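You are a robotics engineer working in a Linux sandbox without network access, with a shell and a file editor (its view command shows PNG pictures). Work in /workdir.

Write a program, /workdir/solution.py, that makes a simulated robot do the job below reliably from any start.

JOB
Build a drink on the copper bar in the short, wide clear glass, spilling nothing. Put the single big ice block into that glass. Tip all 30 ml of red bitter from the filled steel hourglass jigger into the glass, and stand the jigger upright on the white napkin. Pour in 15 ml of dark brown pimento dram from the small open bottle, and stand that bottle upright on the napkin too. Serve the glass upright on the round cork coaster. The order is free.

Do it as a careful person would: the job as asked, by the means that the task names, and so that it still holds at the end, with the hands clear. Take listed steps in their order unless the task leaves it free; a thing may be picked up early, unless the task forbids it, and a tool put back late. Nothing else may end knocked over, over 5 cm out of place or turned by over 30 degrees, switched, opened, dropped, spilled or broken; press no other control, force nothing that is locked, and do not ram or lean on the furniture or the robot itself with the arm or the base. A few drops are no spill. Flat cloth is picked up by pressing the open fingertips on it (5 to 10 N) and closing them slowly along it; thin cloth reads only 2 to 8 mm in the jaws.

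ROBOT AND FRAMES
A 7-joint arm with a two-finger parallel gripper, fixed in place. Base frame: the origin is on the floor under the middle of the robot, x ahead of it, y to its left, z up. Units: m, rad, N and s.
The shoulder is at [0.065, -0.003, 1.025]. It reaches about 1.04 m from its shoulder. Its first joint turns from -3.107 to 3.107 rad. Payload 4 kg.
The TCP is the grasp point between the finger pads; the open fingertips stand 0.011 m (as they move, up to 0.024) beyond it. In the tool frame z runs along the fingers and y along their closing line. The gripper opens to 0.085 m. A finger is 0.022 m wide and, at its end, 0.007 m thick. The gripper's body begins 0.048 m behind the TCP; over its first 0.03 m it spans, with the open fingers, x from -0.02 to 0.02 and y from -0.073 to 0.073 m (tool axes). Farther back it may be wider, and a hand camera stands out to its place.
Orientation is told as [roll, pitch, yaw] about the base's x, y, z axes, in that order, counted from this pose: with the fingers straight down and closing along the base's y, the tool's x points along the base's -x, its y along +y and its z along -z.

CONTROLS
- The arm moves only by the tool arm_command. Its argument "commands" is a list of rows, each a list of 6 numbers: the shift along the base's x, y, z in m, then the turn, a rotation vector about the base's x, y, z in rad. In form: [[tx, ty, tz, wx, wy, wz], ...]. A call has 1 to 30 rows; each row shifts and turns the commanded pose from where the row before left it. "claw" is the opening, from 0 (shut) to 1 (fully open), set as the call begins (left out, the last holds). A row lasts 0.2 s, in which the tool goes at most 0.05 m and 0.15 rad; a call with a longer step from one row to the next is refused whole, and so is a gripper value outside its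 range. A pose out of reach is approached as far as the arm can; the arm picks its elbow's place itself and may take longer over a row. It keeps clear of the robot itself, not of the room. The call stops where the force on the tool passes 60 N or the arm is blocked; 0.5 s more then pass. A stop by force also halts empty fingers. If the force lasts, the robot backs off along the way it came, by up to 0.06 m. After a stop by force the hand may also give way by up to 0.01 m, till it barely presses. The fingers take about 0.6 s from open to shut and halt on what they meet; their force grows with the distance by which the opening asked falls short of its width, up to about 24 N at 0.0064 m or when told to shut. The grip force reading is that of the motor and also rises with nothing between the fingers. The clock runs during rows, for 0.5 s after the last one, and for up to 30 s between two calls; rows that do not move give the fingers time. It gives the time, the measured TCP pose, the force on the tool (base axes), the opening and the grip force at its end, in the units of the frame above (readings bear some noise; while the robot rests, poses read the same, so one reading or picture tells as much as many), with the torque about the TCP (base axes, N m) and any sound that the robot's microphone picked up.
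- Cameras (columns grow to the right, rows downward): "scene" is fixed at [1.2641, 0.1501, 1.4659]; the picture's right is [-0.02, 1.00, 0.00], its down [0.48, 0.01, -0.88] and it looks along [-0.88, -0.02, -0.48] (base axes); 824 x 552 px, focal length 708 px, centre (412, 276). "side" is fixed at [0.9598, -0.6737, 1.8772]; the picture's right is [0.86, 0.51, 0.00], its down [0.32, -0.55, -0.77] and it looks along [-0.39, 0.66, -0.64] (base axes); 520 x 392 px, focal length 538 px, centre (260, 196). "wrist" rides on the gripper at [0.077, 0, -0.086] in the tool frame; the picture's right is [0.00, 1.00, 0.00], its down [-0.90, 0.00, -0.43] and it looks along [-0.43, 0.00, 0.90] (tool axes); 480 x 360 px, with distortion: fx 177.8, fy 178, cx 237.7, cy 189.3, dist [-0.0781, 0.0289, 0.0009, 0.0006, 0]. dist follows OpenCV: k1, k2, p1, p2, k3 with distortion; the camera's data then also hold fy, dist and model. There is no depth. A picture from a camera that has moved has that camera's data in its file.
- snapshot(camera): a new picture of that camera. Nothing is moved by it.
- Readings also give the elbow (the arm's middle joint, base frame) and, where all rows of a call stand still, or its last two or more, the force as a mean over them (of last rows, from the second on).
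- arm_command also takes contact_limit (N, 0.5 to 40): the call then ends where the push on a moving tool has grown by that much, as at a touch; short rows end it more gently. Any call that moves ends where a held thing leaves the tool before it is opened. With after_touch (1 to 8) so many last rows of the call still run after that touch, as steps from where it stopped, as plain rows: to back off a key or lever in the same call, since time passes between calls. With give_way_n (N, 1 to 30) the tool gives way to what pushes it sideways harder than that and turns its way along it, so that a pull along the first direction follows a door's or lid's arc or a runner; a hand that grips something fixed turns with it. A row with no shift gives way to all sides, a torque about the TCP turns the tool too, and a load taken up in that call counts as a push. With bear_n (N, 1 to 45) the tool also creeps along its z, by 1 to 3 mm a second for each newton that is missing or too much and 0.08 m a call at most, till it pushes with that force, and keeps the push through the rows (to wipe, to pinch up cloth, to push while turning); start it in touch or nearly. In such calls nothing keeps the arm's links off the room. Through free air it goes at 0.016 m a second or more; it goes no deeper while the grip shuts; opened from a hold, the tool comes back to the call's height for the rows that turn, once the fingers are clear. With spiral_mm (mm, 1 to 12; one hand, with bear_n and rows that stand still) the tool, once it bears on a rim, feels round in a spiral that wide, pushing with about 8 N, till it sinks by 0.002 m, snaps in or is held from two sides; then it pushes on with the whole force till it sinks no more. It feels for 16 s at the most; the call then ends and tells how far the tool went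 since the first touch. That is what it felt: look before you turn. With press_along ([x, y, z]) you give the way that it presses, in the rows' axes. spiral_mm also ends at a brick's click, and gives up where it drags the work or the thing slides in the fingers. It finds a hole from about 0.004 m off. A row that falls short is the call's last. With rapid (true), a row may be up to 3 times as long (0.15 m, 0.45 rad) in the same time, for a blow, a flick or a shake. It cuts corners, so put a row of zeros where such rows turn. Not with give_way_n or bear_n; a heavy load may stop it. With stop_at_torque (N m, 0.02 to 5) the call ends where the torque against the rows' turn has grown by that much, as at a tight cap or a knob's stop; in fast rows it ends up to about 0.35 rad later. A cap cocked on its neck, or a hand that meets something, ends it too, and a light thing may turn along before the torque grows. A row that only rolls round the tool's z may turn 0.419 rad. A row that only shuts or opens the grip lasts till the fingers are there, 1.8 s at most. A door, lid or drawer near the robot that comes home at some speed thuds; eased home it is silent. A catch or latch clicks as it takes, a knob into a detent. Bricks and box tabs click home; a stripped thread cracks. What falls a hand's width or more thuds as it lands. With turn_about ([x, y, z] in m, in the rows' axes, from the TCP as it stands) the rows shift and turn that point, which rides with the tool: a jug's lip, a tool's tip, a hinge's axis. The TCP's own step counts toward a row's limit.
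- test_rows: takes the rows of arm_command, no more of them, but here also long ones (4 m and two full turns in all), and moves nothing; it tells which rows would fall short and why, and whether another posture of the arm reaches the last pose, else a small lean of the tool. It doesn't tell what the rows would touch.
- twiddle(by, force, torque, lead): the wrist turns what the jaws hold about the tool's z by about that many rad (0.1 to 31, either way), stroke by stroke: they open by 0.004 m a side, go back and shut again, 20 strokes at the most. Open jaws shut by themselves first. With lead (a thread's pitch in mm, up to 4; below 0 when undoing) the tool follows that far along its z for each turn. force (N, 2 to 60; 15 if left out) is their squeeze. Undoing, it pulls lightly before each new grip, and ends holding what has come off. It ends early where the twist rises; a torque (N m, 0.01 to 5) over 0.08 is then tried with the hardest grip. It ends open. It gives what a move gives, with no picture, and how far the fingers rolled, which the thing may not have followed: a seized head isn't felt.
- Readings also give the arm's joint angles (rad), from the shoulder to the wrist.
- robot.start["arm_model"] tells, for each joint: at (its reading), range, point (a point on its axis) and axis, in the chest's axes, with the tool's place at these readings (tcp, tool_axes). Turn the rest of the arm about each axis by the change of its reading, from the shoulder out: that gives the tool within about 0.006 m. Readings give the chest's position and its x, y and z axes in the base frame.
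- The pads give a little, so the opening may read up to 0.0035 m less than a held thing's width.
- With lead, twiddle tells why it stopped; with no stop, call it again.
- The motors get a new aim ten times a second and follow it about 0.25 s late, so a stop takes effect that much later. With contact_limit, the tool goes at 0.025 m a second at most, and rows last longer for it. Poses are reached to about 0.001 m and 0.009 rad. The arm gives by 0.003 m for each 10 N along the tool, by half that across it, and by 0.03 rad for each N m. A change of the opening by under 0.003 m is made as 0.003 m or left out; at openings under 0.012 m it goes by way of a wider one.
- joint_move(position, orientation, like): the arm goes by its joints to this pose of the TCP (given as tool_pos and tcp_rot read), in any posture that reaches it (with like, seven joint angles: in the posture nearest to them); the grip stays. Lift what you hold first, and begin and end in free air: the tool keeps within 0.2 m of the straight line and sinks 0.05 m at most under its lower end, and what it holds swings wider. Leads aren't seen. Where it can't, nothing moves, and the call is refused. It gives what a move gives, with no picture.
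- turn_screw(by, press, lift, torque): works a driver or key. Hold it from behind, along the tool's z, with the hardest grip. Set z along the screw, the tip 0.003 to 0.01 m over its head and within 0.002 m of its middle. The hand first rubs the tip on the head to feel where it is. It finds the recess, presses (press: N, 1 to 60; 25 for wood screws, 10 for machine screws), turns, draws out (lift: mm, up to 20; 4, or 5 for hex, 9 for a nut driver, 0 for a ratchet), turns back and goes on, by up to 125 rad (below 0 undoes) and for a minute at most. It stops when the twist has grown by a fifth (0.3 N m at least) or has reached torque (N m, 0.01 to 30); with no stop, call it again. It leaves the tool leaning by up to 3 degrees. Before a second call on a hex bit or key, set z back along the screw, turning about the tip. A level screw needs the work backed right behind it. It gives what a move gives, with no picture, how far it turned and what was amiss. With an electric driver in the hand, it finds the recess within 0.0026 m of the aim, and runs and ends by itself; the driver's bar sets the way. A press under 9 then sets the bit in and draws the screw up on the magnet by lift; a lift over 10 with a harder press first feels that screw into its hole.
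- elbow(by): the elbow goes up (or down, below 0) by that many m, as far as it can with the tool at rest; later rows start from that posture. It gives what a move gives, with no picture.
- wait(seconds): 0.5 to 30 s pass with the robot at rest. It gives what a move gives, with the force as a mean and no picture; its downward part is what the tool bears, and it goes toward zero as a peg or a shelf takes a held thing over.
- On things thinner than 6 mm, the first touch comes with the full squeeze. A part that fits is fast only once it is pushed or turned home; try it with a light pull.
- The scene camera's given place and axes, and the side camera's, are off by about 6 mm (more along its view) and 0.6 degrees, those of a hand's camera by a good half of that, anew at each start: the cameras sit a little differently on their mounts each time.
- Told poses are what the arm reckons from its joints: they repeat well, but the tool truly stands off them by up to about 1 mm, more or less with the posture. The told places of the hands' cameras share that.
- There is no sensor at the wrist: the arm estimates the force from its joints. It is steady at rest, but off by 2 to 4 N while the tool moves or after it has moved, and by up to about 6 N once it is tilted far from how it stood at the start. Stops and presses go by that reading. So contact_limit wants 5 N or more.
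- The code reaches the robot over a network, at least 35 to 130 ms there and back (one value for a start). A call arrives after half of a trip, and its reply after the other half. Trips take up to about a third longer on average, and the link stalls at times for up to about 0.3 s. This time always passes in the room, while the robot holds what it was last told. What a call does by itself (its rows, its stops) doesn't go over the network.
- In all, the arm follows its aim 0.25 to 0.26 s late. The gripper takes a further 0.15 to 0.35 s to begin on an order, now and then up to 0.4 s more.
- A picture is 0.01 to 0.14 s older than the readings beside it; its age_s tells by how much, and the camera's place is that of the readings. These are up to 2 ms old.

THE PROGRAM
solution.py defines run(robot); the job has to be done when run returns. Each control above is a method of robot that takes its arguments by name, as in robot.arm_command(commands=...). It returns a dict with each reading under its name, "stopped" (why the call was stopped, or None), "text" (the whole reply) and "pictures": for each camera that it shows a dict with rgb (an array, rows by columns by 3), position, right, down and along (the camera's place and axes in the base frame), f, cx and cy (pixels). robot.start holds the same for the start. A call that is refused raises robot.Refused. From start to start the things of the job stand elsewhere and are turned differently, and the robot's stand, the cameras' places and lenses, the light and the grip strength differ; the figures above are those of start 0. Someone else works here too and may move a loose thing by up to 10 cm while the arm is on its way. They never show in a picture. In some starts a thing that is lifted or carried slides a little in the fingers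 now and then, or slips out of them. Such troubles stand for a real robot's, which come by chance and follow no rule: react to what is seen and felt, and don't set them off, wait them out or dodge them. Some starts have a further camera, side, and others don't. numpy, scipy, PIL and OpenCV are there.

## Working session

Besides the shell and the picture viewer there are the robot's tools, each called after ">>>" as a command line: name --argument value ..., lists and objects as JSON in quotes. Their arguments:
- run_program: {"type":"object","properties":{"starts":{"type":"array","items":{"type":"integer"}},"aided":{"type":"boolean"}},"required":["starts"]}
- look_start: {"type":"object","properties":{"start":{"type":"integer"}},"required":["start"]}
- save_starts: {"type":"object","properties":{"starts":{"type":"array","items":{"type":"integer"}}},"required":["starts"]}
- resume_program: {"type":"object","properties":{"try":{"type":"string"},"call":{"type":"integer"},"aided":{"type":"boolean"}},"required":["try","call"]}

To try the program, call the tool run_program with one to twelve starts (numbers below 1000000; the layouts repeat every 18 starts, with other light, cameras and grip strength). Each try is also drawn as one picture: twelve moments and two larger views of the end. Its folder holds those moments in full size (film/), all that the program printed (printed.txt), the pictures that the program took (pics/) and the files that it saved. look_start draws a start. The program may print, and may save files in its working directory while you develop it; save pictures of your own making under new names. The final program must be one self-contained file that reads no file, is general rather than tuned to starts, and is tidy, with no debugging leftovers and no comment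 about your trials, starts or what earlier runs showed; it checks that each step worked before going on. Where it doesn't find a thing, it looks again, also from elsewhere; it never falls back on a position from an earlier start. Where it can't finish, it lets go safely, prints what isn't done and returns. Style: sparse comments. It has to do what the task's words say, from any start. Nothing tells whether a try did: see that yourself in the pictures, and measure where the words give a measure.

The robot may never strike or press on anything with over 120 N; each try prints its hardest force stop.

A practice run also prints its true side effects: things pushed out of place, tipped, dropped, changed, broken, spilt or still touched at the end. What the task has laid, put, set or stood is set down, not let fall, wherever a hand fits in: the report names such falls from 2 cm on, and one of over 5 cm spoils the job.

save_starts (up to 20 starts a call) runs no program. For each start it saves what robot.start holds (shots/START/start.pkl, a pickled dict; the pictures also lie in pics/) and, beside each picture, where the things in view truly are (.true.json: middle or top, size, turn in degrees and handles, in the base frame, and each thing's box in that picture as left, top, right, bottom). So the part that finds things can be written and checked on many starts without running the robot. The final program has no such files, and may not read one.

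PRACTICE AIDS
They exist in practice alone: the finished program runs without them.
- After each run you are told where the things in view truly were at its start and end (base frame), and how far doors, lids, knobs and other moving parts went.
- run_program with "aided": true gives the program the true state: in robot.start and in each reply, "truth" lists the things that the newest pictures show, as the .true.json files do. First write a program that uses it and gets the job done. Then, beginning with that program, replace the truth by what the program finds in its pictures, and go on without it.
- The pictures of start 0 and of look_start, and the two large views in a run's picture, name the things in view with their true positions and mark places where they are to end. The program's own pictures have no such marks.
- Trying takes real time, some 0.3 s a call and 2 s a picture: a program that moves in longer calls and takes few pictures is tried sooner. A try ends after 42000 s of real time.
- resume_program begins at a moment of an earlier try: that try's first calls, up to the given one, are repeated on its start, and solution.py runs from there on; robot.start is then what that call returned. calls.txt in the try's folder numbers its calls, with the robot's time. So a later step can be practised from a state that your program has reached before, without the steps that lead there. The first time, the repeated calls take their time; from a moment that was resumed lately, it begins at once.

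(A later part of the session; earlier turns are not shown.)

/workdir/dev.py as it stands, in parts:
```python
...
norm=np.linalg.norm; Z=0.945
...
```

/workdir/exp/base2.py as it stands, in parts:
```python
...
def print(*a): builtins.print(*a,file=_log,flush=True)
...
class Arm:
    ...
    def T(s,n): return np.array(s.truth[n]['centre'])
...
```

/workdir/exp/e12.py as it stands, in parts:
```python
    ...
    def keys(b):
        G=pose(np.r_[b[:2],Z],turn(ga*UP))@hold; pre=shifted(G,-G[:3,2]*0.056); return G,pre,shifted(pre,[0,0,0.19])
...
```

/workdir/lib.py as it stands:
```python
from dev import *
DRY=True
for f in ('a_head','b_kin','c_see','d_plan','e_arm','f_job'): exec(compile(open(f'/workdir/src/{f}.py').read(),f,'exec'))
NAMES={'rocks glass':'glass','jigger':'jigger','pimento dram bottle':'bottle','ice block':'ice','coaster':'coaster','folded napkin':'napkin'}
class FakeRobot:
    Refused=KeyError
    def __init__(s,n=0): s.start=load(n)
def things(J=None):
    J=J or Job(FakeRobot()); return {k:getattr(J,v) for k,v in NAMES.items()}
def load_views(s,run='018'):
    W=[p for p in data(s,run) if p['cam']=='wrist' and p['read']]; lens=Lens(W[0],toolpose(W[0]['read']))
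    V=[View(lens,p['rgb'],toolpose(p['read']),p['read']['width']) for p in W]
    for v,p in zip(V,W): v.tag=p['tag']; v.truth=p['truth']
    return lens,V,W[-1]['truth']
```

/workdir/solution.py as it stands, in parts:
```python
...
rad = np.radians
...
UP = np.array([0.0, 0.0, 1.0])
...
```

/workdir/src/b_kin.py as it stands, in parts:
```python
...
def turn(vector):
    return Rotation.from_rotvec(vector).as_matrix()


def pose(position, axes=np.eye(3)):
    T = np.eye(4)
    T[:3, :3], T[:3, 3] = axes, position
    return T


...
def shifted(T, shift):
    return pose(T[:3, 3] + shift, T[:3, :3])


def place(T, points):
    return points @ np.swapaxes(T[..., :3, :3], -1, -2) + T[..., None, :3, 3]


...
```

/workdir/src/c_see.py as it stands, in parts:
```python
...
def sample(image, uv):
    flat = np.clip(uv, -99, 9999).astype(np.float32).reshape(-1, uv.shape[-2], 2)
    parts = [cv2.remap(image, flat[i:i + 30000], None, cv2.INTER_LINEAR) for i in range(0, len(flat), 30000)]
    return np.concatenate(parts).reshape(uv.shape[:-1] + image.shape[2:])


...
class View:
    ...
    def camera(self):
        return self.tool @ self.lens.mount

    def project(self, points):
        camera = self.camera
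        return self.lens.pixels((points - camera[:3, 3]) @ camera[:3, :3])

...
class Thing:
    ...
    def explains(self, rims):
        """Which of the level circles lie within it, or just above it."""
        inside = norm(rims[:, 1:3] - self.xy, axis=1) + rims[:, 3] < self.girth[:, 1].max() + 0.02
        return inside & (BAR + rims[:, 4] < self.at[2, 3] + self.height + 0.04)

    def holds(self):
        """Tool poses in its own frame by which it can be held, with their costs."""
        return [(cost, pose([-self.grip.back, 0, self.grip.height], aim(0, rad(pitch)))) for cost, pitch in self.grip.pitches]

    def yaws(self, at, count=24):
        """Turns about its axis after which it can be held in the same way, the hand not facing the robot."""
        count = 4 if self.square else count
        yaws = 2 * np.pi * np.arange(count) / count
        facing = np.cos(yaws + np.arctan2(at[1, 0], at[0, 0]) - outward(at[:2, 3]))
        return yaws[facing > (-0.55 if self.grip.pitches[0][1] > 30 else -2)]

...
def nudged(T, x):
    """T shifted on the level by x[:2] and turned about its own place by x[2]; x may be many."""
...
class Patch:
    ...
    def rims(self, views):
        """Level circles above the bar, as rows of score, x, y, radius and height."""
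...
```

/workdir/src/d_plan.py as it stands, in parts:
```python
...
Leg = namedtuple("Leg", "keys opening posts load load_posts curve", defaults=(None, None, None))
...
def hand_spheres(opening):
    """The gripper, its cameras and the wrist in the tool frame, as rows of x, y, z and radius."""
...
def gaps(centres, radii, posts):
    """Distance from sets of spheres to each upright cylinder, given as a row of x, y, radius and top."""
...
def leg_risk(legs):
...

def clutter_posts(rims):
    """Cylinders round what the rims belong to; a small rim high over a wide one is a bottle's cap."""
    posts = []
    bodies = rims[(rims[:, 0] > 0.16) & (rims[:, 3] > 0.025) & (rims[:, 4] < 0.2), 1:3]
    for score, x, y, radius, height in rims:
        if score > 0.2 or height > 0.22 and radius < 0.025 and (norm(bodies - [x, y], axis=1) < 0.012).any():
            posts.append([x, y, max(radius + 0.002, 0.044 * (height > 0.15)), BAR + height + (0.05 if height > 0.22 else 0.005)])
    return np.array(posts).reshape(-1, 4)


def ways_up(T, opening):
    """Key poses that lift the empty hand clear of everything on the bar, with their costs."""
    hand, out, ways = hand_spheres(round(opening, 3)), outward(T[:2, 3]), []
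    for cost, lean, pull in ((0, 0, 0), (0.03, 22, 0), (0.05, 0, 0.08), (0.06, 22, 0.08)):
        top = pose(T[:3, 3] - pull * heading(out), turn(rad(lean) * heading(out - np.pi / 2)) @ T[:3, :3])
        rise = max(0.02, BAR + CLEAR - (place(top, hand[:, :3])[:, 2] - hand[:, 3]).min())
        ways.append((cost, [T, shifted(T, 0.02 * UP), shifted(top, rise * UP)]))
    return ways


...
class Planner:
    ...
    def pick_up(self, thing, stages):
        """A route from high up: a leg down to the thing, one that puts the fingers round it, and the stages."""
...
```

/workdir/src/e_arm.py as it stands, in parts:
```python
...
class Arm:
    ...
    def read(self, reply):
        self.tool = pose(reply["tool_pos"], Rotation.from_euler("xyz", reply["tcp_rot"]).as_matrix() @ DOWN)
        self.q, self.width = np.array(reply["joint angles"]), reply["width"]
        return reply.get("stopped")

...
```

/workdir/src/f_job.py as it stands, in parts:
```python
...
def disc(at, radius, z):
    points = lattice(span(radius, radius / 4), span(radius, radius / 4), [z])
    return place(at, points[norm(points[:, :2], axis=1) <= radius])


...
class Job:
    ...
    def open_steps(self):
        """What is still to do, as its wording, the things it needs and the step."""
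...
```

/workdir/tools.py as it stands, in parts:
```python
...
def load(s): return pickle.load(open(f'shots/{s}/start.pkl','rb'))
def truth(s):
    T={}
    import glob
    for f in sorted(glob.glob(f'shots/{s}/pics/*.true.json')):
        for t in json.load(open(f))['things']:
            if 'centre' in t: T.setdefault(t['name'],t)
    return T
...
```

```bash
cd /workdir && cat > t8.py <<'E'
from lib import *
out=pickle.load(open('rims.pkl','rb')); J=Job(FakeRobot()); TH=things(J)
real=np.array([[.49,-.45],[.6,-.55],[.85,.45],[.85,.6]])
for s,(a,b,tr) in out.items():
  for b in (a,b):
    off=np.array(tr['mixing tin']['centre'][:2])-[.378,.046]
    b=b.copy(); b[:,1:3]-=off; bodies=b[(b[:,3]>.025)&(b[:,3]<.047)&(b[:,4]<.2)]; o=[[],[]]
    for r in b[b[:,4]>.19]:
        d=norm(bodies[:,1:3]-r[1:3],axis=1); bs=bodies[d<.009,0].max(initial=0); k=norm(real-r[1:3],axis=1)
        if r[0]>.2 or bs>.16 or k.min()<.01 and r[3]<.025: o[int(k.min()>.01)].append('%s%.2f/%.2f r%d h%d'%('ABCD'[k.argmin()]+' ' if k.min()<.01 else '',r[0],bs,r[3]*1e3,r[4]*1e3))
    print(s,'T',*o[0],'\n    F',*o[1],sep=' | ')
print(np.array([[*truth(s)['pimento dram bottle']['centre'][:2]] for s in range(18)]).T)
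E
python t8.py
```

```text
18 | T | A 0.24/0.36 r16 h299 | B 0.21/0.17 r14 h263 | D 0.17/0.17 r16 h245 | C 0.15/0.30 r41 h191 | C 0.14/0.30 r16 h275 | C 0.14/0.30 r16 h335 | 
    F | 0.30/0.43 r12 h191 | 0.20/0.00 r32 h203 | 0.14/0.19 r32 h191 | 0.12/0.21 r20 h311
18 | T | A 0.24/0.37 r16 h299 | B 0.21/0.17 r14 h263 | D 0.17/0.17 r16 h245 | C 0.15/0.30 r41 h191 | C 0.14/0.30 r16 h275 | C 0.14/0.30 r16 h335 | 
    F | 0.35/0.44 r12 h191 | 0.20/0.00 r32 h203 | 0.10/0.16 r20 h311
20 | T | D 0.20/0.16 r16 h251 | A 0.16/0.30 r16 h299 | C 0.12/0.28 r16 h335 | C 0.12/0.28 r14 h269 | 
    F | 0.30/0.39 r14 h191
20 | T | D 0.20/0.16 r16 h251 | A 0.16/0.30 r16 h299 | C 0.12/0.28 r16 h335 | C 0.12/0.28 r14 h269 | 
    F | 0.31/0.41 r12 h191 | 0.11/0.65 r20 h347
22 | T | D 0.20/0.17 r16 h251 | A 0.18/0.31 r16 h305 | C 0.13/0.29 r16 h275 | B 0.13/0.17 r14 h257 | C 0.13/0.29 r16 h335 | 
    F | 0.29/0.51 r14 h191 | 0.14/0.45 r24 h227 | 0.13/0.51 r24 h263 | 0.13/0.51 r20 h311 | 0.12/0.45 r18 h275 | 0.10/0.16 r28 h311
22 | T | D 0.20/0.17 r16 h251 | A 0.18/0.31 r16 h305 | C 0.13/0.29 r16 h275 | B 0.13/0.17 r14 h257 | C 0.13/0.29 r16 h335 | 
    F | 0.31/0.54 r12 h191 | 0.14/0.47 r24 h227 | 0.12/0.62 r20 h311 | 0.12/0.62 r26 h245 | 0.12/0.47 r18 h275
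23 | T | D 0.22/0.11 r16 h245 | A 0.18/0.30 r16 h299 | C 0.17/0.30 r41 h191 | C 0.14/0.30 r16 h275 | C 0.13/0.30 r16 h335 | 
    F | 0.34/0.42 r14 h191 | 0.21/0.00 r28 h329 | 0.12/0.17 r18 h251 | 0.12/0.19 r14 h293 | 0.11/0.42 r12 h233 | 0.10/0.47 r12 h305 | 0.10/0.27 r12 h341
23 | T | D 0.22/0.11 r16 h245 | A 0.18/0.30 r16 h299 | C 0.17/0.30 r41 h191 | C 0.14/0.30 r16 h275 | C 0.13/0.30 r16 h335 | 
    F | 0.38/0.45 r12 h191 | 0.21/0.00 r28 h329 | 0.10/0.45 r12 h233 | 0.10/0.29 r12 h341
25 | T | D 0.23/0.20 r16 h245 | A 0.19/0.35 r16 h299 | C 0.18/0.30 r41 h191 | B 0.17/0.19 r14 h263 | C 0.17/0.30 r16 h335 | C 0.16/0.30 r14 h269 | 
    F | 0.12/0.46 r30 h317 | 0.11/0.16 r12 h239
25 | T | D 0.23/0.20 r16 h245 | A 0.19/0.36 r16 h299 | C 0.18/0.30 r41 h191 | B 0.17/0.00 r14 h263 | C 0.17/0.30 r16 h335 | C 0.16/0.30 r14 h269 | 
    F | 0.37/0.48 r12 h191 | 0.16/0.16 r22 h245
27 | T | D 0.22/0.11 r16 h245 | A 0.17/0.31 r16 h299 | C 0.15/0.30 r14 h269 | C 0.12/0.30 r16 h335 | 
    F | 0.30/0.46 r14 h191 | 0.21/0.00 r28 h329 | 0.12/0.17 r16 h251 | 0.10/0.25 r12 h347 | 0.10/0.46 r14 h275
27 | T | D 0.22/0.11 r16 h245 | A 0.17/0.30 r16 h299 | C 0.15/0.30 r14 h269 | C 0.12/0.30 r16 h335 | 
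    F | 0.31/0.48 r14 h191 | 0.21/0.00 r28 h329 | 0.13/0.39 r24 h239 | 0.10/0.28 r12 h347
29 | T | D 0.22/0.19 r16 h245 | C 0.18/0.31 r16 h335 | A 0.18/0.36 r16 h299 | B 0.18/0.19 r14 h263 | C 0.16/0.31 r14 h269 | 
    F | 0.29/0.45 r12 h191 | 0.10/0.30 r12 h347
29 | T | D 0.22/0.19 r16 h245 | C 0.18/0.32 r16 h335 | A 0.18/0.36 r16 h299 | B 0.18/0.18 r14 h263 | C 0.16/0.32 r14 h269 | 
    F | 0.37/0.48 r12 h191 | 0.10/0.43 r12 h347
30 | T | D 0.22/0.11 r16 h245 | A 0.18/0.30 r16 h299 | C 0.15/0.30 r14 h269 | C 0.14/0.30 r16 h335 | B 0.11/0.16 r34 h191 | 
    F | 0.33/0.43 r12 h191 | 0.20/0.00 r26 h347
30 | T | D 0.22/0.11 r16 h245 | A 0.18/0.30 r16 h299 | C 0.15/0.30 r14 h269 | C 0.14/0.30 r16 h335 | B 0.11/0.16 r34 h191 | 
    F | 0.36/0.45 r12 h191 | 0.20/0.00 r26 h347
31 | T | A 0.24/0.36 r16 h299 | B 0.20/0.17 r14 h263 | D 0.18/0.15 r16 h245 | C 0.15/0.30 r14 h269 | C 0.13/0.30 r16 h335 | C 0.13/0.30 r41 h191 | 
    F | 0.25/0.52 r14 h191 | 0.11/0.21 r20 h293
31 | T | A 0.24/0.36 r16 h299 | B 0.20/0.17 r14 h263 | D 0.18/0.15 r16 h245 | C 0.15/0.30 r14 h269 | C 0.13/0.30 r16 h335 | C 0.13/0.30 r41 h191 | 
    F | 0.25/0.54 r12 h191
32 | T | A 0.17/0.35 r16 h299 | B 0.16/0.15 r14 h263 | D 0.15/0.14 r16 h245 | C 0.14/0.26 r41 h191 | C 0.11/0.26 r14 h269 | 
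    F | 0.33/0.49 r14 h191 | 0.11/0.49 r12 h251
32 | T | A 0.17/0.35 r16 h299 | B 0.16/0.15 r14 h263 | D 0.15/0.14 r16 h245 | C 0.14/0.26 r41 h191 | C 0.11/0.26 r14 h269 | 
    F | 0.39/0.54 r12 h191
34 | T | A 0.20/0.37 r16 h299 | B 0.16/0.18 r14 h263 | D 0.16/0.14 r16 h245 | C 0.14/0.26 r41 h191 | C 0.11/0.26 r14 h269 | 
    F | 0.36/0.51 r14 h191
34 | T | A 0.20/0.38 r16 h299 | B 0.16/0.17 r14 h263 | D 0.16/0.14 r16 h245 | C 0.14/0.26 r41 h191 | C 0.11/0.26 r14 h269 | 
    F | 0.40/0.55 r12 h191 | 0.11/0.38 r20 h251
35 | T | D 0.19/0.10 r16 h245 | A 0.13/0.30 r16 h299 | C 0.12/0.28 r14 h269 | C 0.11/0.28 r16 h335 | 
    F | 0.30/0.38 r14 h191 | 0.13/0.58 r28 h233 | 0.12/0.58 r28 h335 | 0.10/0.38 r14 h305
35 | T | D 0.19/0.10 r16 h245 | A 0.13/0.30 r16 h299 | C 0.12/0.28 r14 h269 | C 0.11/0.28 r16 h335 | 
    F | 0.30/0.40 r14 h191 | 0.12/0.64 r20 h335 | 0.10/0.40 r14 h305
[[ 0.489  0.535  0.598  0.554  0.54   0.55   0.532  0.498  0.536  0.555  0.549  0.5    0.55   0.474  0.599  0.54   0.592  0.585]
 [-0.184 -0.222 -0.334 -0.262 -0.263 -0.2   -0.126 -0.176 -0.164 -0.337 -0.136 -0.15  -0.2   -0.333 -0.134 -0.215 -0.17  -0.359]]
```

```bash
cd /workdir && cat > t8.py <<'E'
from lib import *
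out=pickle.load(open('rims.pkl','rb')); M=pickle.load(open('mounts.pkl','rb'))
real=np.array([[.49,-.45],[.6,-.55],[.85,.45],[.85,.6]])
for s,(a,b,tr) in out.items():
    lens,V,_=load_views(s); lens.mount=M[s]
    off=np.array(tr['mixing tin']['centre'][:2])-[.378,.046]; o=[[],[]]
    for r in b[(b[:,4]>.22)&(b[:,3]<.025)]:
        k=norm(real+off-r[1:3],axis=1); C=[]
        for v in V[:36]:
            uv=v.project(disc(pose([*r[1:3],BAR]),r[3]*.6,r[4]))
            if sample(v.free,uv).min()>.99 and v.camera[2,3]>BAR+r[4]+.03: C.append(np.log(sample(v.rgb,uv)+20.))
        C=np.array(C); sp=np.abs(C-np.median(C,(0,1))).mean() if len(C) else 9
        if k.min()<.01 or sp<.2: o[int(k.min()>.01)].append('%s%.2f n%d s%.2f'%('ABCD'[k.argmin()]+' ' if k.min()<.01 else '',r[0],len(C),sp))
    print(s,((b[:,4]>.22)&(b[:,3]<.025)).sum(),'T',*o[0],'\n    F',*o[1],sep=' | ')
E
python t8.py
```

```text
18 | 97 | T | A 0.24 n5 s0.23 | B 0.21 n5 s0.04 | D 0.17 n4 s0.03 | C 0.14 n5 s0.11 | C 0.14 n2 s0.13 | 
    F | 0.19 n1 s0.16 | 0.19 n2 s0.09 | 0.17 n2 s0.14 | 0.16 n2 s0.09 | 0.16 n4 s0.18 | 0.14 n3 s0.15 | 0.12 n7 s0.12 | 0.12 n4 s0.15 | 0.12 n5 s0.20 | 0.12 n8 s0.18 | 0.11 n4 s0.15 | 0.11 n4 s0.19 | 0.11 n4 s0.19 | 0.11 n5 s0.13 | 0.11 n8 s0.19 | 0.11 n5 s0.14 | 0.10 n1 s0.02 | 0.10 n4 s0.07
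20 | 94 | T | D 0.20 n5 s0.03 | A 0.16 n3 s0.14 | C 0.12 n2 s0.09 | C 0.12 n4 s0.14 | 
    F | 0.16 n3 s0.15 | 0.13 n5 s0.12 | 0.12 n1 s0.16 | 0.12 n3 s0.15 | 0.12 n1 s0.09 | 0.12 n8 s0.20 | 0.11 n5 s0.18 | 0.11 n1 s0.01 | 0.11 n1 s0.02 | 0.11 n9 s0.19 | 0.10 n3 s0.13 | 0.10 n2 s0.17 | 0.10 n9 s0.19 | 0.10 n2 s0.03
22 | 109 | T | D 0.20 n5 s0.03 | A 0.18 n4 s0.33 | C 0.13 n4 s0.13 | B 0.13 n4 s0.05 | C 0.13 n3 s0.15 | 
    F | 0.18 n3 s0.13 | 0.14 n1 s0.09 | 0.13 n1 s0.01 | 0.12 n7 s0.20 | 0.12 n2 s0.03 | 0.12 n1 s0.02 | 0.12 n1 s0.01 | 0.12 n1 s0.02 | 0.11 n5 s0.07 | 0.11 n5 s0.18 | 0.10 n5 s0.19 | 0.10 n3 s0.19 | 0.10 n2 s0.17 | 0.10 n1 s0.05 | 0.10 n1 s0.01 | 0.10 n3 s0.20
23 | 100 | T | D 0.22 n5 s0.05 | A 0.18 n5 s0.28 | C 0.14 n4 s0.14 | C 0.13 n2 s0.08 | 
    F | 0.16 n3 s0.15 | 0.14 n5 s0.19 | 0.13 n2 s0.03 | 0.13 n1 s0.03 | 0.13 n1 s0.03 | 0.12 n3 s0.18 | 0.12 n8 s0.16 | 0.12 n1 s0.02 | 0.12 n5 s0.19 | 0.11 n5 s0.17 | 0.11 n7 s0.16 | 0.11 n5 s0.18 | 0.11 n8 s0.16 | 0.11 n9 s0.18 | 0.11 n1 s0.06 | 0.10 n3 s0.07 | 0.10 n1 s0.14 | 0.10 n1 s0.01 | 0.10 n9 s0.18 | 0.10 n4 s0.10 | 0.10 n6 s0.18 | 0.10 n4 s0.10
25 | 90 | T | D 0.23 n5 s0.02 | A 0.19 n4 s0.30 | B 0.17 n4 s0.08 | C 0.17 n3 s0.15 | C 0.16 n5 s0.12 | 
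    F | 0.17 n3 s0.16 | 0.15 n5 s0.18 | 0.14 n9 s0.17 | 0.13 n7 s0.16 | 0.12 n5 s0.17 | 0.12 n1 s0.03 | 0.12 n5 s0.15 | 0.12 n1 s0.01 | 0.11 n1 s0.02 | 0.11 n2 s0.07 | 0.11 n2 s0.02 | 0.11 n4 s0.17 | 0.11 n1 s0.01 | 0.11 n5 s0.17 | 0.10 n8 s0.16 | 0.10 n1 s0.01 | 0.10 n3 s0.19 | 0.10 n4 s0.19 | 0.10 n2 s0.12 | 0.10 n5 s0.12
27 | 111 | T | D 0.22 n5 s0.04 | A 0.17 n4 s0.17 | C 0.15 n4 s0.11 | C 0.12 n2 s0.10 | 
    F | 0.16 n3 s0.14 | 0.16 n2 s0.10 | 0.13 n3 s0.12 | 0.12 n4 s0.15 | 0.12 n2 s0.03 | 0.12 n5 s0.18 | 0.12 n2 s0.07 | 0.12 n1 s0.04 | 0.12 n5 s0.19 | 0.12 n7 s0.17 | 0.12 n1 s0.02 | 0.12 n5 s0.18 | 0.11 n5 s0.17 | 0.11 n4 s0.17 | 0.11 n5 s0.19 | 0.11 n1 s0.01 | 0.11 n9 s0.18 | 0.10 n2 s0.20 | 0.10 n1 s0.05 | 0.10 n2 s0.16 | 0.10 n1 s0.04 | 0.10 n3 s0.08
29 | 103 | T | D 0.22 n5 s0.03 | C 0.18 n3 s0.16 | A 0.18 n4 s0.35 | B 0.18 n4 s0.10 | C 0.16 n5 s0.14 | 
    F | 0.17 n3 s0.14 | 0.17 n3 s0.15 | 0.13 n3 s0.19 | 0.13 n7 s0.16 | 0.13 n5 s0.14 | 0.12 n1 s0.03 | 0.12 n5 s0.13 | 0.12 n2 s0.04 | 0.12 n1 s0.01 | 0.12 n5 s0.20 | 0.11 n5 s0.11 | 0.11 n4 s0.10 | 0.11 n1 s0.01 | 0.11 n4 s0.17 | 0.11 n5 s0.20 | 0.11 n1 s0.03 | 0.10 n5 s0.18 | 0.10 n3 s0.14 | 0.10 n3 s0.17 | 0.10 n8 s0.20 | 0.10 n7 s0.17 | 0.10 n1 s0.02
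30 | 93 | T | D 0.22 n5 s0.04 | A 0.18 n5 s0.21 | C 0.15 n4 s0.14 | C 0.14 n2 s0.16 | 
    F | 0.16 n3 s0.13 | 0.15 n5 s0.19 | 0.13 n7 s0.14 | 0.13 n3 s0.13 | 0.13 n4 s0.14 | 0.12 n5 s0.19 | 0.12 n1 s0.02 | 0.12 n8 s0.20 | 0.12 n5 s0.17 | 0.11 n5 s0.16 | 0.11 n1 s0.04 | 0.11 n1 s0.05 | 0.11 n1 s0.03 | 0.11 n5 s0.17 | 0.11 n2 s0.05 | 0.10 n3 s0.07 | 0.10 n2 s0.14 | 0.10 n5 s0.11
31 | 95 | T | A 0.24 n5 s0.23 | B 0.20 n5 s0.05 | D 0.18 n4 s0.04 | C 0.15 n5 s0.12 | C 0.13 n2 s0.12 | 
    F | 0.18 n3 s0.11 | 0.15 n1 s0.14 | 0.15 n2 s0.10 | 0.14 n3 s0.17 | 0.14 n2 s0.11 | 0.14 n3 s0.13 | 0.12 n1 s0.04 | 0.12 n3 s0.17 | 0.12 n7 s0.11 | 0.11 n4 s0.07 | 0.11 n1 s0.02 | 0.11 n1 s0.05 | 0.11 n5 s0.19 | 0.11 n5 s0.14 | 0.11 n8 s0.19 | 0.11 n2 s0.07 | 0.11 n6 s0.18 | 0.11 n1 s0.02 | 0.11 n2 s0.05 | 0.10 n5 s0.16 | 0.10 n4 s0.05 | 0.10 n4 s0.11 | 0.10 n4 s0.15 | 0.10 n1 s0.03
32 | 102 | T | A 0.17 n4 s0.08 | B 0.16 n4 s0.05 | D 0.15 n4 s0.04 | C 0.11 n4 s0.13 | 
    F | 0.19 n2 s0.08 | 0.17 n5 s0.16 | 0.15 n7 s0.19 | 0.14 n7 s0.16 | 0.13 n1 s0.08 | 0.13 n6 s0.17 | 0.12 n3 s0.20 | 0.12 n6 s0.17 | 0.12 n5 s0.19 | 0.11 n1 s0.01 | 0.11 n7 s0.15 | 0.11 n2 s0.04 | 0.10 n5 s0.16
34 | 123 | T | A 0.20 n4 s0.10 | B 0.16 n4 s0.02 | D 0.16 n5 s0.04 | C 0.11 n4 s0.19 | 
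    F | 0.19 n2 s0.09 | 0.16 n5 s0.18 | 0.14 n1 s0.10 | 0.14 n6 s0.20 | 0.14 n7 s0.16 | 0.13 n1 s0.02 | 0.13 n1 s0.02 | 0.12 n4 s0.19 | 0.12 n5 s0.20 | 0.11 n7 s0.16 | 0.11 n2 s0.02 | 0.11 n3 s0.19 | 0.11 n1 s0.01 | 0.11 n1 s0.01 | 0.11 n4 s0.08 | 0.11 n4 s0.09 | 0.11 n5 s0.08 | 0.11 n3 s0.19 | 0.11 n1 s0.02 | 0.11 n1 s0.05 | 0.10 n2 s0.18 | 0.10 n5 s0.07 | 0.10 n1 s0.02 | 0.10 n5 s0.17 | 0.10 n6 s0.19 | 0.10 n6 s0.19 | 0.10 n5 s0.16 | 0.10 n3 s0.18 | 0.10 n5 s0.06 | 0.10 n7 s0.19 | 0.10 n1 s0.02 | 0.10 n3 s0.13 | 0.10 n5 s0.17
35 | 111 | T | D 0.19 n5 s0.03 | A 0.13 n3 s0.12 | C 0.12 n4 s0.17 | C 0.11 n2 s0.08 | 
    F | 0.17 n2 s0.13 | 0.16 n1 s0.16 | 0.15 n5 s0.12 | 0.15 n6 s0.20 | 0.13 n1 s0.02 | 0.12 n3 s0.20 | 0.12 n4 s0.18 | 0.12 n1 s0.02 | 0.11 n5 s0.18 | 0.11 n5 s0.15 | 0.11 n1 s0.04 | 0.11 n2 s0.12 | 0.11 n2 s0.04 | 0.11 n1 s0.01 | 0.11 n3 s0.18 | 0.11 n5 s0.15 | 0.10 n1 s0.04
```

```bash
cd /workdir && python - <<'E'
p='/workdir/src/d_plan.py'; s=open(p).read()
a=s.index("def clutter_posts"); b=s.index("def ways_up")
s=s[:a]+'''def clutter_posts(rims):
    """Cylinders round what the rims belong to; a small rim high over a faint wide one is a bottle's cap."""
    score, _, _, radius, height = rims.T
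    bodies = rims[(score < 0.42) & (radius > 0.027) & (radius < 0.047) & (height > 0.06) & (height < 0.2)]
    posts = []
    for score, x, y, radius, height in rims:
        body = bodies[norm(bodies[:, 1:3] - [x, y], axis=1) < 0.009, 0].max(initial=0)
        if height < 0.22 and score > 0.2:
            posts.append([x, y, max(radius + 0.002, 0.03 * (height > 0.15)), BAR + height + 0.005])
        elif height >= 0.22 and 0.013 < radius < 0.019 and score + 0.25 * body > 0.175 and (body or score > 0.2):
            posts.append([x, y, 0.044, BAR + height + 0.02])
    return np.array(posts).reshape(-1, 4)


'''+s[b:]
open(p,'w').write(s)
E
cat > t10.py <<'E'
from lib import *
out=pickle.load(open('rims.pkl','rb'))
def describe(J,th,r,t0):
    if r is None: print('  ',th.name,'NONE',round(time.time()-t0,1)); return
    g=r.legs[1].keys[-1]; az=lambda T:round(np.degrees(np.arctan2(T[1,0]+T[1,2],T[0,0]+T[0,2])))
    print('  ',th.name[:6],'cost %.2f'%r.cost,'pitch',round(np.degrees(np.arccos(-g[2,2]))),'az',az(g),'q',np.round(r.first,1),'risks',[round(leg_risk([l]),2) for l in r.legs],
      'h',[round(max((k@np.linalg.inv(r.hold))[2,3] for k in l.keys)-BAR,3) for l in r.legs[2:] if len(l.keys)==6],[(round(np.degrees(l.curve.args[2])),round(np.degrees(l.curve.args[3]))) for l in r.legs if l.curve],'end',az(r.legs[-2].keys[-1]),round(time.time()-t0,1))
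class Done(Exception): pass
for s in [int(a) for a in sys.argv[1:]] or out:
    a,b,tr=out[s]; J=Job(FakeRobot()); TH=things(J)
    for n,t in TH.items():
        t.at=pose(np.r_[tr[n]['centre'][:2],BAR],turn(rad(tr[n]['yaw'])*UP) if t.square else np.eye(3)); b=b[~t.explains(b)]
    J.planner.clutter=clutter_posts(b); off=np.array(tr['mixing tin']['centre'][:2])-[.378,.046]
    print(s,'tall',[(np.round((p[:2]-off)*1e3).astype(int).tolist(),round(p[3]-BAR,2)) for p in J.planner.clutter if p[3]>BAR+.19])
    def take(th,*stages):
        t0=time.time(); r=J.planner.pick_up(th,stages); describe(J,th,r,t0)
        if r: th.at=r.legs[-2].keys[-1]@np.linalg.inv(r.hold)
        raise Done
    J.take=take
    for w,needs,step in J.open_steps():
        try: step()
        except Done: pass
E
python t10.py 18 20
```

```text
18 tall [([490, -450], np.float64(0.32)), ([600, -545], np.float64(0.28)), ([692, -455], np.float64(0.21)), ([852, 602], np.float64(0.27)), ([847, 450], np.float64(0.3)), ([847, 448], np.float64(0.36))]
   glass cost 0.87 pitch 0 az 30 q [ 0.4  0.2 -0.   1.2  0.   1.7  0.1] risks [0.3, 0.05, 0.05, 0.0, 0.3] h [np.float64(0.045)] [] end 30 0.6
   bottle NONE 0.1
   jigger cost 1.29 pitch 56 az -15 q [ 1.2  0.2 -0.4  1.6  1.   1.6 -1.9] risks [0.18, 0.01, 0.1, 0.3, 0.1, 0.0, 0.18] h [np.float64(0.045), np.float64(0.053)] [(-73, 0)] end 60 2.3
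   ice bl cost 1.57 pitch 10 az -3 q [ 0.6  0.5  0.7  1.  -0.3  1.2 -0.1] risks [0.21, 0.0, 0.13, 0.5, 0.04, 0.34] h [np.float64(0.045)] [] end 2 1.5
20 tall [([848, 596], np.float64(0.27)), ([490, -451], np.float64(0.32)), ([850, 449], np.float64(0.36)), ([852, 452], np.float64(0.29))]
   glass cost 1.76 pitch 15 az -105 q [ 0.5  0.4  0.4  0.9  0.1  1.9 -1.9] risks [0.34, 0.08, 0.55, 0.04, 0.34] h [np.float64(0.045)] [] end -120 1.6
   bottle cost 3.66 pitch 70 az -45 q [-1.3  0.2 -1.1  2.   1.8  0.6 -1.9] risks [0.13, 0.49, 0.8, 0.8, 0.8, 0.0, 0.13] h [np.float64(0.125), np.float64(0.053)] [(-79, 42)] end 30 1.2
   jigger cost 1.80 pitch 56 az 60 q [-0.9 -0.1 -0.7  1.9 -1.1  1.2  1.6] risks [0.18, 0.0, 0.1, 0.3, 0.1, 0.01, 0.18] h [np.float64(0.185), np.float64(0.185)] [(68, 0)] end 30 2.7
   ice bl cost 1.43 pitch 0 az -90 q [ 0.   0.4 -0.1  0.9  0.   1.4 -1.6] risks [0.2, 0.01, 0.14, 0.5, 0.01, 0.32] h [np.float64(0.045)] [] end -97 1.3
```

```bash
cd /workdir && cat > t11.py <<'E'
from lib import *
out=pickle.load(open('rims.pkl','rb'))
for s in out:
    a,b,tr=out[s]; J=Job(FakeRobot()); TH=things(J)
    for n,t in TH.items():
        t.at=pose(np.r_[tr[n]['centre'][:2],BAR],turn(rad(tr[n]['yaw'])*UP) if t.square else np.eye(3)); b=b[~t.explains(b)]
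    off=np.array(tr['mixing tin']['centre'][:2])-[.378,.046]
    b=b[(b[:,0]>.2)&(b[:,4]<.22)&(np.abs(b[:,2]-off[1])<.43)]
    print(s,np.round(J.bottle.xy-off,3),*['%.2f %d,%d r%d h%d'%(r[0],*((r[1:3]-off)*1e3),r[3]*1e3,r[4]*1e3) for r in b],sep=' | ')
E
python t11.py
```

```text
18 | [ 0.489 -0.184] | 0.70 647,-207 r85 h65 | 0.55 377,47 r40 h131 | 0.44 630,-399 r14 h30 | 0.39 355,-360 r28 h119 | 0.39 342,-300 r20 h137 | 0.30 315,-392 r12 h155 | 0.26 679,-17 r32 h30 | 0.25 375,45 r40 h53 | 0.25 315,-374 r12 h131 | 0.21 315,-425 r18 h155
20 | [ 0.498 -0.235] | 0.65 650,-208 r85 h65 | 0.65 377,46 r40 h125 | 0.43 640,-198 r76 h30 | 0.39 357,-363 r28 h119 | 0.37 342,-300 r20 h137 | 0.37 632,-403 r12 h30 | 0.30 682,-15 r34 h30 | 0.30 317,-388 r12 h161 | 0.30 317,-376 r12 h131 | 0.21 382,-208 r64 h30
22 | [ 0.49  -0.214] | 0.68 649,-208 r85 h65 | 0.62 377,46 r40 h125 | 0.42 632,-403 r14 h30 | 0.39 357,-363 r28 h119 | 0.37 342,-301 r20 h137 | 0.31 317,-388 r12 h161 | 0.29 682,-15 r34 h30 | 0.27 317,-376 r12 h131 | 0.22 602,-230 r22 h30 | 0.21 385,-208 r61 h30
23 | [ 0.5   -0.101] | 0.66 649,-208 r85 h65 | 0.61 377,46 r40 h125 | 0.45 629,-403 r14 h30 | 0.43 639,-198 r76 h30 | 0.39 355,-363 r28 h119 | 0.35 340,-305 r22 h131 | 0.29 682,-15 r36 h30 | 0.28 315,-393 r12 h155 | 0.26 315,-376 r12 h131
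25 | [ 0.498 -0.126] | 0.69 647,-209 r85 h65 | 0.55 375,45 r40 h125 | 0.47 630,-399 r14 h30 | 0.36 355,-360 r28 h119 | 0.33 339,-300 r20 h137 | 0.29 315,-387 r12 h161 | 0.25 315,-375 r12 h131 | 0.25 679,-17 r34 h30 | 0.22 380,45 r36 h30 | 0.20 315,-422 r20 h155
27 | [ 0.505 -0.238] | 0.66 647,-210 r85 h65 | 0.60 377,46 r40 h125 | 0.44 629,-403 r14 h30 | 0.44 639,-198 r76 h30 | 0.40 355,-363 r28 h119 | 0.37 340,-303 r22 h137 | 0.28 682,-15 r36 h30 | 0.27 315,-388 r12 h161 | 0.24 315,-376 r12 h131 | 0.20 600,-230 r22 h30
29 | [ 0.5 -0.1] | 0.71 647,-209 r85 h65 | 0.56 377,47 r40 h131 | 0.46 630,-402 r14 h30 | 0.37 355,-362 r28 h119 | 0.33 339,-300 r20 h137 | 0.29 679,-17 r32 h30 | 0.28 315,-387 r12 h161 | 0.24 315,-375 r12 h131 | 0.21 382,45 r36 h30
30 | [ 0.5 -0.1] | 0.67 647,-207 r85 h65 | 0.57 375,47 r40 h125 | 0.45 629,-400 r14 h30 | 0.39 355,-360 r28 h119 | 0.35 340,-299 r20 h137 | 0.29 375,45 r41 h65 | 0.28 679,-14 r36 h30 | 0.27 315,-387 r12 h161 | 0.25 312,-377 r12 h125 | 0.20 382,-204 r61 h30
31 | [ 0.474 -0.333] | 0.69 647,-207 r85 h65 | 0.53 377,47 r40 h125 | 0.44 630,-399 r14 h30 | 0.37 355,-360 r28 h119 | 0.36 339,-300 r20 h137 | 0.30 315,-392 r12 h155 | 0.29 682,-17 r32 h30 | 0.25 315,-374 r12 h131 | 0.23 377,45 r40 h53 | 0.20 315,-425 r18 h155 | 0.20 387,-212 r61 h30
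32 | [ 0.499 -0.134] | 0.66 647,-209 r85 h65 | 0.64 377,47 r40 h125 | 0.43 355,-357 r26 h125 | 0.42 630,-399 r12 h30 | 0.40 342,-300 r20 h137 | 0.33 315,-387 r12 h161 | 0.29 377,45 r40 h47 | 0.29 680,-19 r34 h30 | 0.26 315,-374 r12 h131 | 0.22 315,-425 r20 h155
34 | [ 0.492 -0.171] | 0.67 647,-210 r85 h65 | 0.65 377,46 r40 h125 | 0.45 355,-363 r28 h119 | 0.44 630,-400 r14 h30 | 0.42 340,-301 r20 h137 | 0.33 315,-388 r12 h161 | 0.31 680,-18 r34 h30 | 0.27 315,-375 r12 h131 | 0.22 315,-426 r20 h155
35 | [ 0.485 -0.259] | 0.66 647,-209 r85 h65 | 0.64 377,47 r40 h131 | 0.45 637,-199 r76 h30 | 0.40 355,-362 r28 h119 | 0.39 340,-302 r20 h137 | 0.38 630,-402 r12 h30 | 0.34 680,-17 r34 h30 | 0.29 315,-375 r12 h131 | 0.28 315,-387 r12 h161 | 0.21 380,-204 r61 h30
```

```bash
cd /workdir && sed -i 's/if height < 0.22 and score > 0.2:/if 0.035 < height < 0.22 and score > 0.2:/' src/d_plan.py && cat > t12.py <<'E'
from lib import *
out=pickle.load(open('rims.pkl','rb'))
a,b,tr=out[18]; J=Job(FakeRobot()); TH=things(J)
for n,t in TH.items():
    t.at=pose(np.r_[tr[n]['centre'][:2],BAR],turn(rad(tr[n]['yaw'])*UP) if t.square else np.eye(3)); b=b[~t.explains(b)]
J.planner.clutter=clutter_posts(b); th=J.bottle; posts=J.planner.posts(); others=J.planner.posts(th)
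for c,hold in th.holds():
  for yaw in th.yaws(th.at):
    grasp=nudged(th.at,[0,0,yaw])[0]@hold; before=shifted(grasp,-.056*grasp[:3,2]); o=[]
    for T,P in ((before,posts),(grasp,others)):
        h=hand_spheres(.085); C=place(T,h[:,:3]); g=np.array([gaps(C[i:i+1],h[i,3],P) for i in range(len(h))]); i,j=np.unravel_index(g.argmin(),g.shape)
        o+=[round(g.min()*1e3),h[i],P[j],round(((C[:,2]-h[:,3]).min()-BAR)*1e3)]
    print(round(np.degrees(yaw)),*o,[round(leg_risk([Leg(k,.085,posts)]),2) for _,k in ways_up(before,.085)])
E
python t12.py; python t10.py 18
```

```text
0 20 [0.005  0.0465 0.005  0.007 ] [ 0.489 -0.184  0.041  1.042] 61 46 [ 0.      0.0521 -0.09    0.018 ] [ 0.3425 -0.3     0.022   1.088 ] 42 [0.13, 0.13, 0.13, 0.13]
15 -3 [ 0.      0.0521 -0.09    0.018 ] [ 0.3425 -0.3     0.022   1.088 ] 61 8 [ 0.     0.    -0.16   0.046] [ 0.3425 -0.3     0.022   1.088 ] 42 [inf, inf, inf, inf]
30 -33 [ 0.     0.    -0.16   0.046] [ 0.3425 -0.3     0.022   1.088 ] 61 -40 [ 0.     0.    -0.2    0.046] [ 0.3425 -0.3     0.022   1.088 ] 42 [inf, inf, inf, inf]
45 -40 [ 0.     0.    -0.2    0.046] [ 0.315  -0.3925  0.03    1.106 ] 61 -46 [ 0.     0.    -0.2    0.046] [ 0.3425 -0.3     0.022   1.088 ] 42 [inf, inf, inf, inf]
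60 -37 [ 0.     0.    -0.24   0.046] [ 0.315 -0.425  0.03   1.106] 61 -34 [ 0.     0.    -0.28   0.046] [ 0.315 -0.425  0.03   1.106] 42 [inf, inf, inf, inf]
75 -19 [ 0.     0.    -0.2    0.046] [ 0.49  -0.45   0.044  1.265] 61 -19 [ 0.     0.    -0.28   0.046] [ 0.49  -0.45   0.044  1.265] 42 [inf, inf, inf, inf]
90 -74 [ 0.     0.    -0.24   0.046] [ 0.49  -0.45   0.044  1.265] 61 -89 [ 0.     0.    -0.28   0.046] [ 0.49  -0.45   0.044  1.265] 42 [inf, inf, inf, inf]
225 4 [-0.005  -0.0465  0.005   0.007 ] [ 0.6475 -0.2075  0.087   1.016 ] 61 -3 [ 0.     -0.0505 -0.04    0.016 ] [ 0.6475 -0.2075  0.087   1.016 ] 42 [0.67, 0.67, 0.67, 0.67]
240 11 [-0.005  -0.0465  0.005   0.007 ] [ 0.6475 -0.2075  0.087   1.016 ] 61 1 [ 0.     -0.0505 -0.04    0.016 ] [ 0.6475 -0.2075  0.087   1.016 ] 42 [0.32, 0.32, 0.32, 0.32]
255 20 [0.005  0.0465 0.005  0.007 ] [ 0.489 -0.184  0.041  1.042] 61 10 [ 0.     -0.0505 -0.04    0.016 ] [ 0.6475 -0.2075  0.087   1.016 ] 42 [0.13, 0.13, 0.15, 0.15]
270 20 [0.005  0.0465 0.005  0.007 ] [ 0.489 -0.184  0.041  1.042] 61 20 [ 0.005  -0.0465  0.005   0.007 ] [ 0.6475 -0.2075  0.087   1.016 ] 42 [0.13, 0.13, 0.14, 0.13]
285 -26 [ 0.     0.    -0.2    0.046] [0.3775 0.0475 0.042  1.082 ] 61 -29 [ 0.     0.    -0.24   0.046] [0.3775 0.0475 0.042  1.082 ] 42 [inf, inf, inf, inf]
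300 -34 [ 0.     0.    -0.16   0.046] [0.3775 0.0475 0.042  1.082 ] 61 -33 [ 0.     0.    -0.24   0.046] [0.3775 0.0475 0.042  1.082 ] 42 [inf, inf, inf, inf]
315 1 [ 0.     0.    -0.2    0.046] [0.3775 0.0475 0.042  1.082 ] 61 0 [ 0.     0.    -0.24   0.046] [0.3775 0.0475 0.042  1.082 ] 42 [inf, inf, inf, inf]
330 20 [0.005  0.0465 0.005  0.007 ] [ 0.489 -0.184  0.041  1.042] 61 53 [ 0.005  -0.0465  0.005   0.007 ] [ 0.6475 -0.2075  0.087   1.016 ] 42 [0.13, 0.13, 0.13, 0.13]
345 20 [0.005  0.0465 0.005  0.007 ] [ 0.489 -0.184  0.041  1.042] 61 60 [ 0.      0.0521 -0.09    0.018 ] [ 0.3425 -0.3     0.022   1.088 ] 42 [0.13, 0.13, 0.13, 0.13]
0 22 [0.005  0.0465 0.005  0.007 ] [ 0.489 -0.184  0.041  1.042] 42 44 [ 0.      0.0521 -0.09    0.018 ] [ 0.3425 -0.3     0.022   1.088 ] 29 [0.11, 0.11, 0.11, 0.11]
15 -6 [ 0.      0.0521 -0.09    0.018 ] [ 0.3425 -0.3     0.022   1.088 ] 42 7 [ 0.     0.    -0.16   0.046] [ 0.3425 -0.3     0.022   1.088 ] 29 [inf, inf, inf, inf]
30 -28 [ 0.     0.    -0.16   0.046] [ 0.3425 -0.3     0.022   1.088 ] 42 -37 [ 0.     0.    -0.2    0.046] [ 0.3425 -0.3     0.022   1.088 ] 29 [inf, inf, inf, inf]
45 -47 [ 0.     0.    -0.2    0.046] [ 0.315 -0.375  0.014  1.082] 42 -51 [ 0.     0.    -0.28   0.046] [ 0.315  -0.3925  0.03    1.106 ] 29 [inf, inf, inf, inf]
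60 -48 [ 0.     0.    -0.16   0.046] [ 0.355 -0.36   0.03   1.07 ] 42 -42 [ 0.     0.    -0.24   0.046] [ 0.355 -0.36   0.03   1.07 ] 29 [inf, inf, inf, inf]
75 -36 [ 0.     0.    -0.32   0.046] [ 0.38  -0.55   0.034  1.088] 42 -18 [ 0.     0.    -0.24   0.046] [ 0.49  -0.45   0.044  1.265] 29 [inf, inf, inf, inf]
90 -77 [ 0.     0.    -0.2    0.046] [ 0.49  -0.45   0.044  1.265] 42 -79 [ 0.     0.    -0.28   0.046] [ 0.49  -0.45   0.044  1.265] 29 [inf, inf, inf, inf]
225 -1 [-0.005  -0.0465  0.005   0.007 ] [ 0.6475 -0.2075  0.087   1.016 ] 42 -7 [ 0.     -0.0505 -0.04    0.016 ] [ 0.6475 -0.2075  0.087   1.016 ] 29 [inf, inf, inf, inf]
240 9 [-0.005  -0.0465  0.005   0.007 ] [ 0.6475 -0.2075  0.087   1.016 ] 42 -4 [ 0.     -0.0554 -0.065   0.018 ] [ 0.6475 -0.2075  0.087   1.016 ] 29 [0.41, 0.41, 0.41, 0.41]
255 22 [0.005  0.0465 0.005  0.007 ] [ 0.489 -0.184  0.041  1.042] 42 9 [ 0.     -0.0505 -0.04    0.016 ] [ 0.6475 -0.2075  0.087   1.016 ] 29 [0.11, 0.11, 0.16, 0.15]
270 22 [ 0.     0.    -0.28   0.046] [0.421  0.162  0.0385 1.028 ] 42 20 [ 0.005  -0.0465  0.005   0.007 ] [ 0.6475 -0.2075  0.087   1.016 ] 29 [0.11, 0.11, 0.17, 0.22]
285 -40 [ 0.     0.    -0.2    0.046] [0.3775 0.0475 0.042  1.082 ] 42 -38 [ 0.     0.    -0.24   0.046] [0.3775 0.0475 0.042  1.082 ] 29 [inf, inf, inf, inf]
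300 -57 [ 0.     0.    -0.2    0.046] [0.3775 0.0475 0.042  1.082 ] 42 -61 [ 0.     0.    -0.24   0.046] [0.3775 0.0475 0.042  1.082 ] 29 [inf, inf, inf, inf]
315 -2 [ 0.     0.    -0.2    0.046] [0.3775 0.0475 0.042  1.082 ] 42 -3 [ 0.     0.    -0.24   0.046] [0.3775 0.0475 0.042  1.082 ] 29 [inf, inf, inf, inf]
330 2 [ 0.     0.    -0.32   0.046] [0.06 0.   0.06 1.1 ] 42 52 [ 0.     0.    -0.32   0.046] [0.06 0.   0.06 1.1 ] 29 [0.8, 0.8, 0.8, 0.88]
345 7 [ 0.     0.    -0.32   0.046] [0.06 0.   0.06 1.1 ] 42 55 [ 0.     0.    -0.32   0.046] [0.06 0.   0.06 1.1 ] 29 [0.48, 0.48, 0.48, 0.59]
18 tall [([490, -450], np.float64(0.32)), ([600, -545], np.float64(0.28)), ([692, -455], np.float64(0.21)), ([852, 602], np.float64(0.27)), ([847, 450], np.float64(0.3)), ([847, 448], np.float64(0.36))]
   glass cost 0.87 pitch 0 az 30 q [ 0.4  0.2 -0.   1.2  0.   1.7  0.1] risks [0.3, 0.05, 0.05, 0.0, 0.3] h [np.float64(0.045)] [] end 30 0.6
   bottle NONE 0.1
   jigger cost 1.29 pitch 56 az -15 q [ 1.2  0.2 -0.4  1.6  1.   1.6 -1.9] risks [0.18, 0.01, 0.1, 0.3, 0.1, 0.0, 0.18] h [np.float64(0.045), np.float64(0.053)] [(-73, 0)] end 60 2.2
   ice bl cost 1.57 pitch 10 az -3 q [ 0.6  0.5  0.7  1.  -0.3  1.2 -0.1] risks [0.21, 0.0, 0.13, 0.5, 0.04, 0.34] h [np.float64(0.045)] [] end 2 1.3
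```

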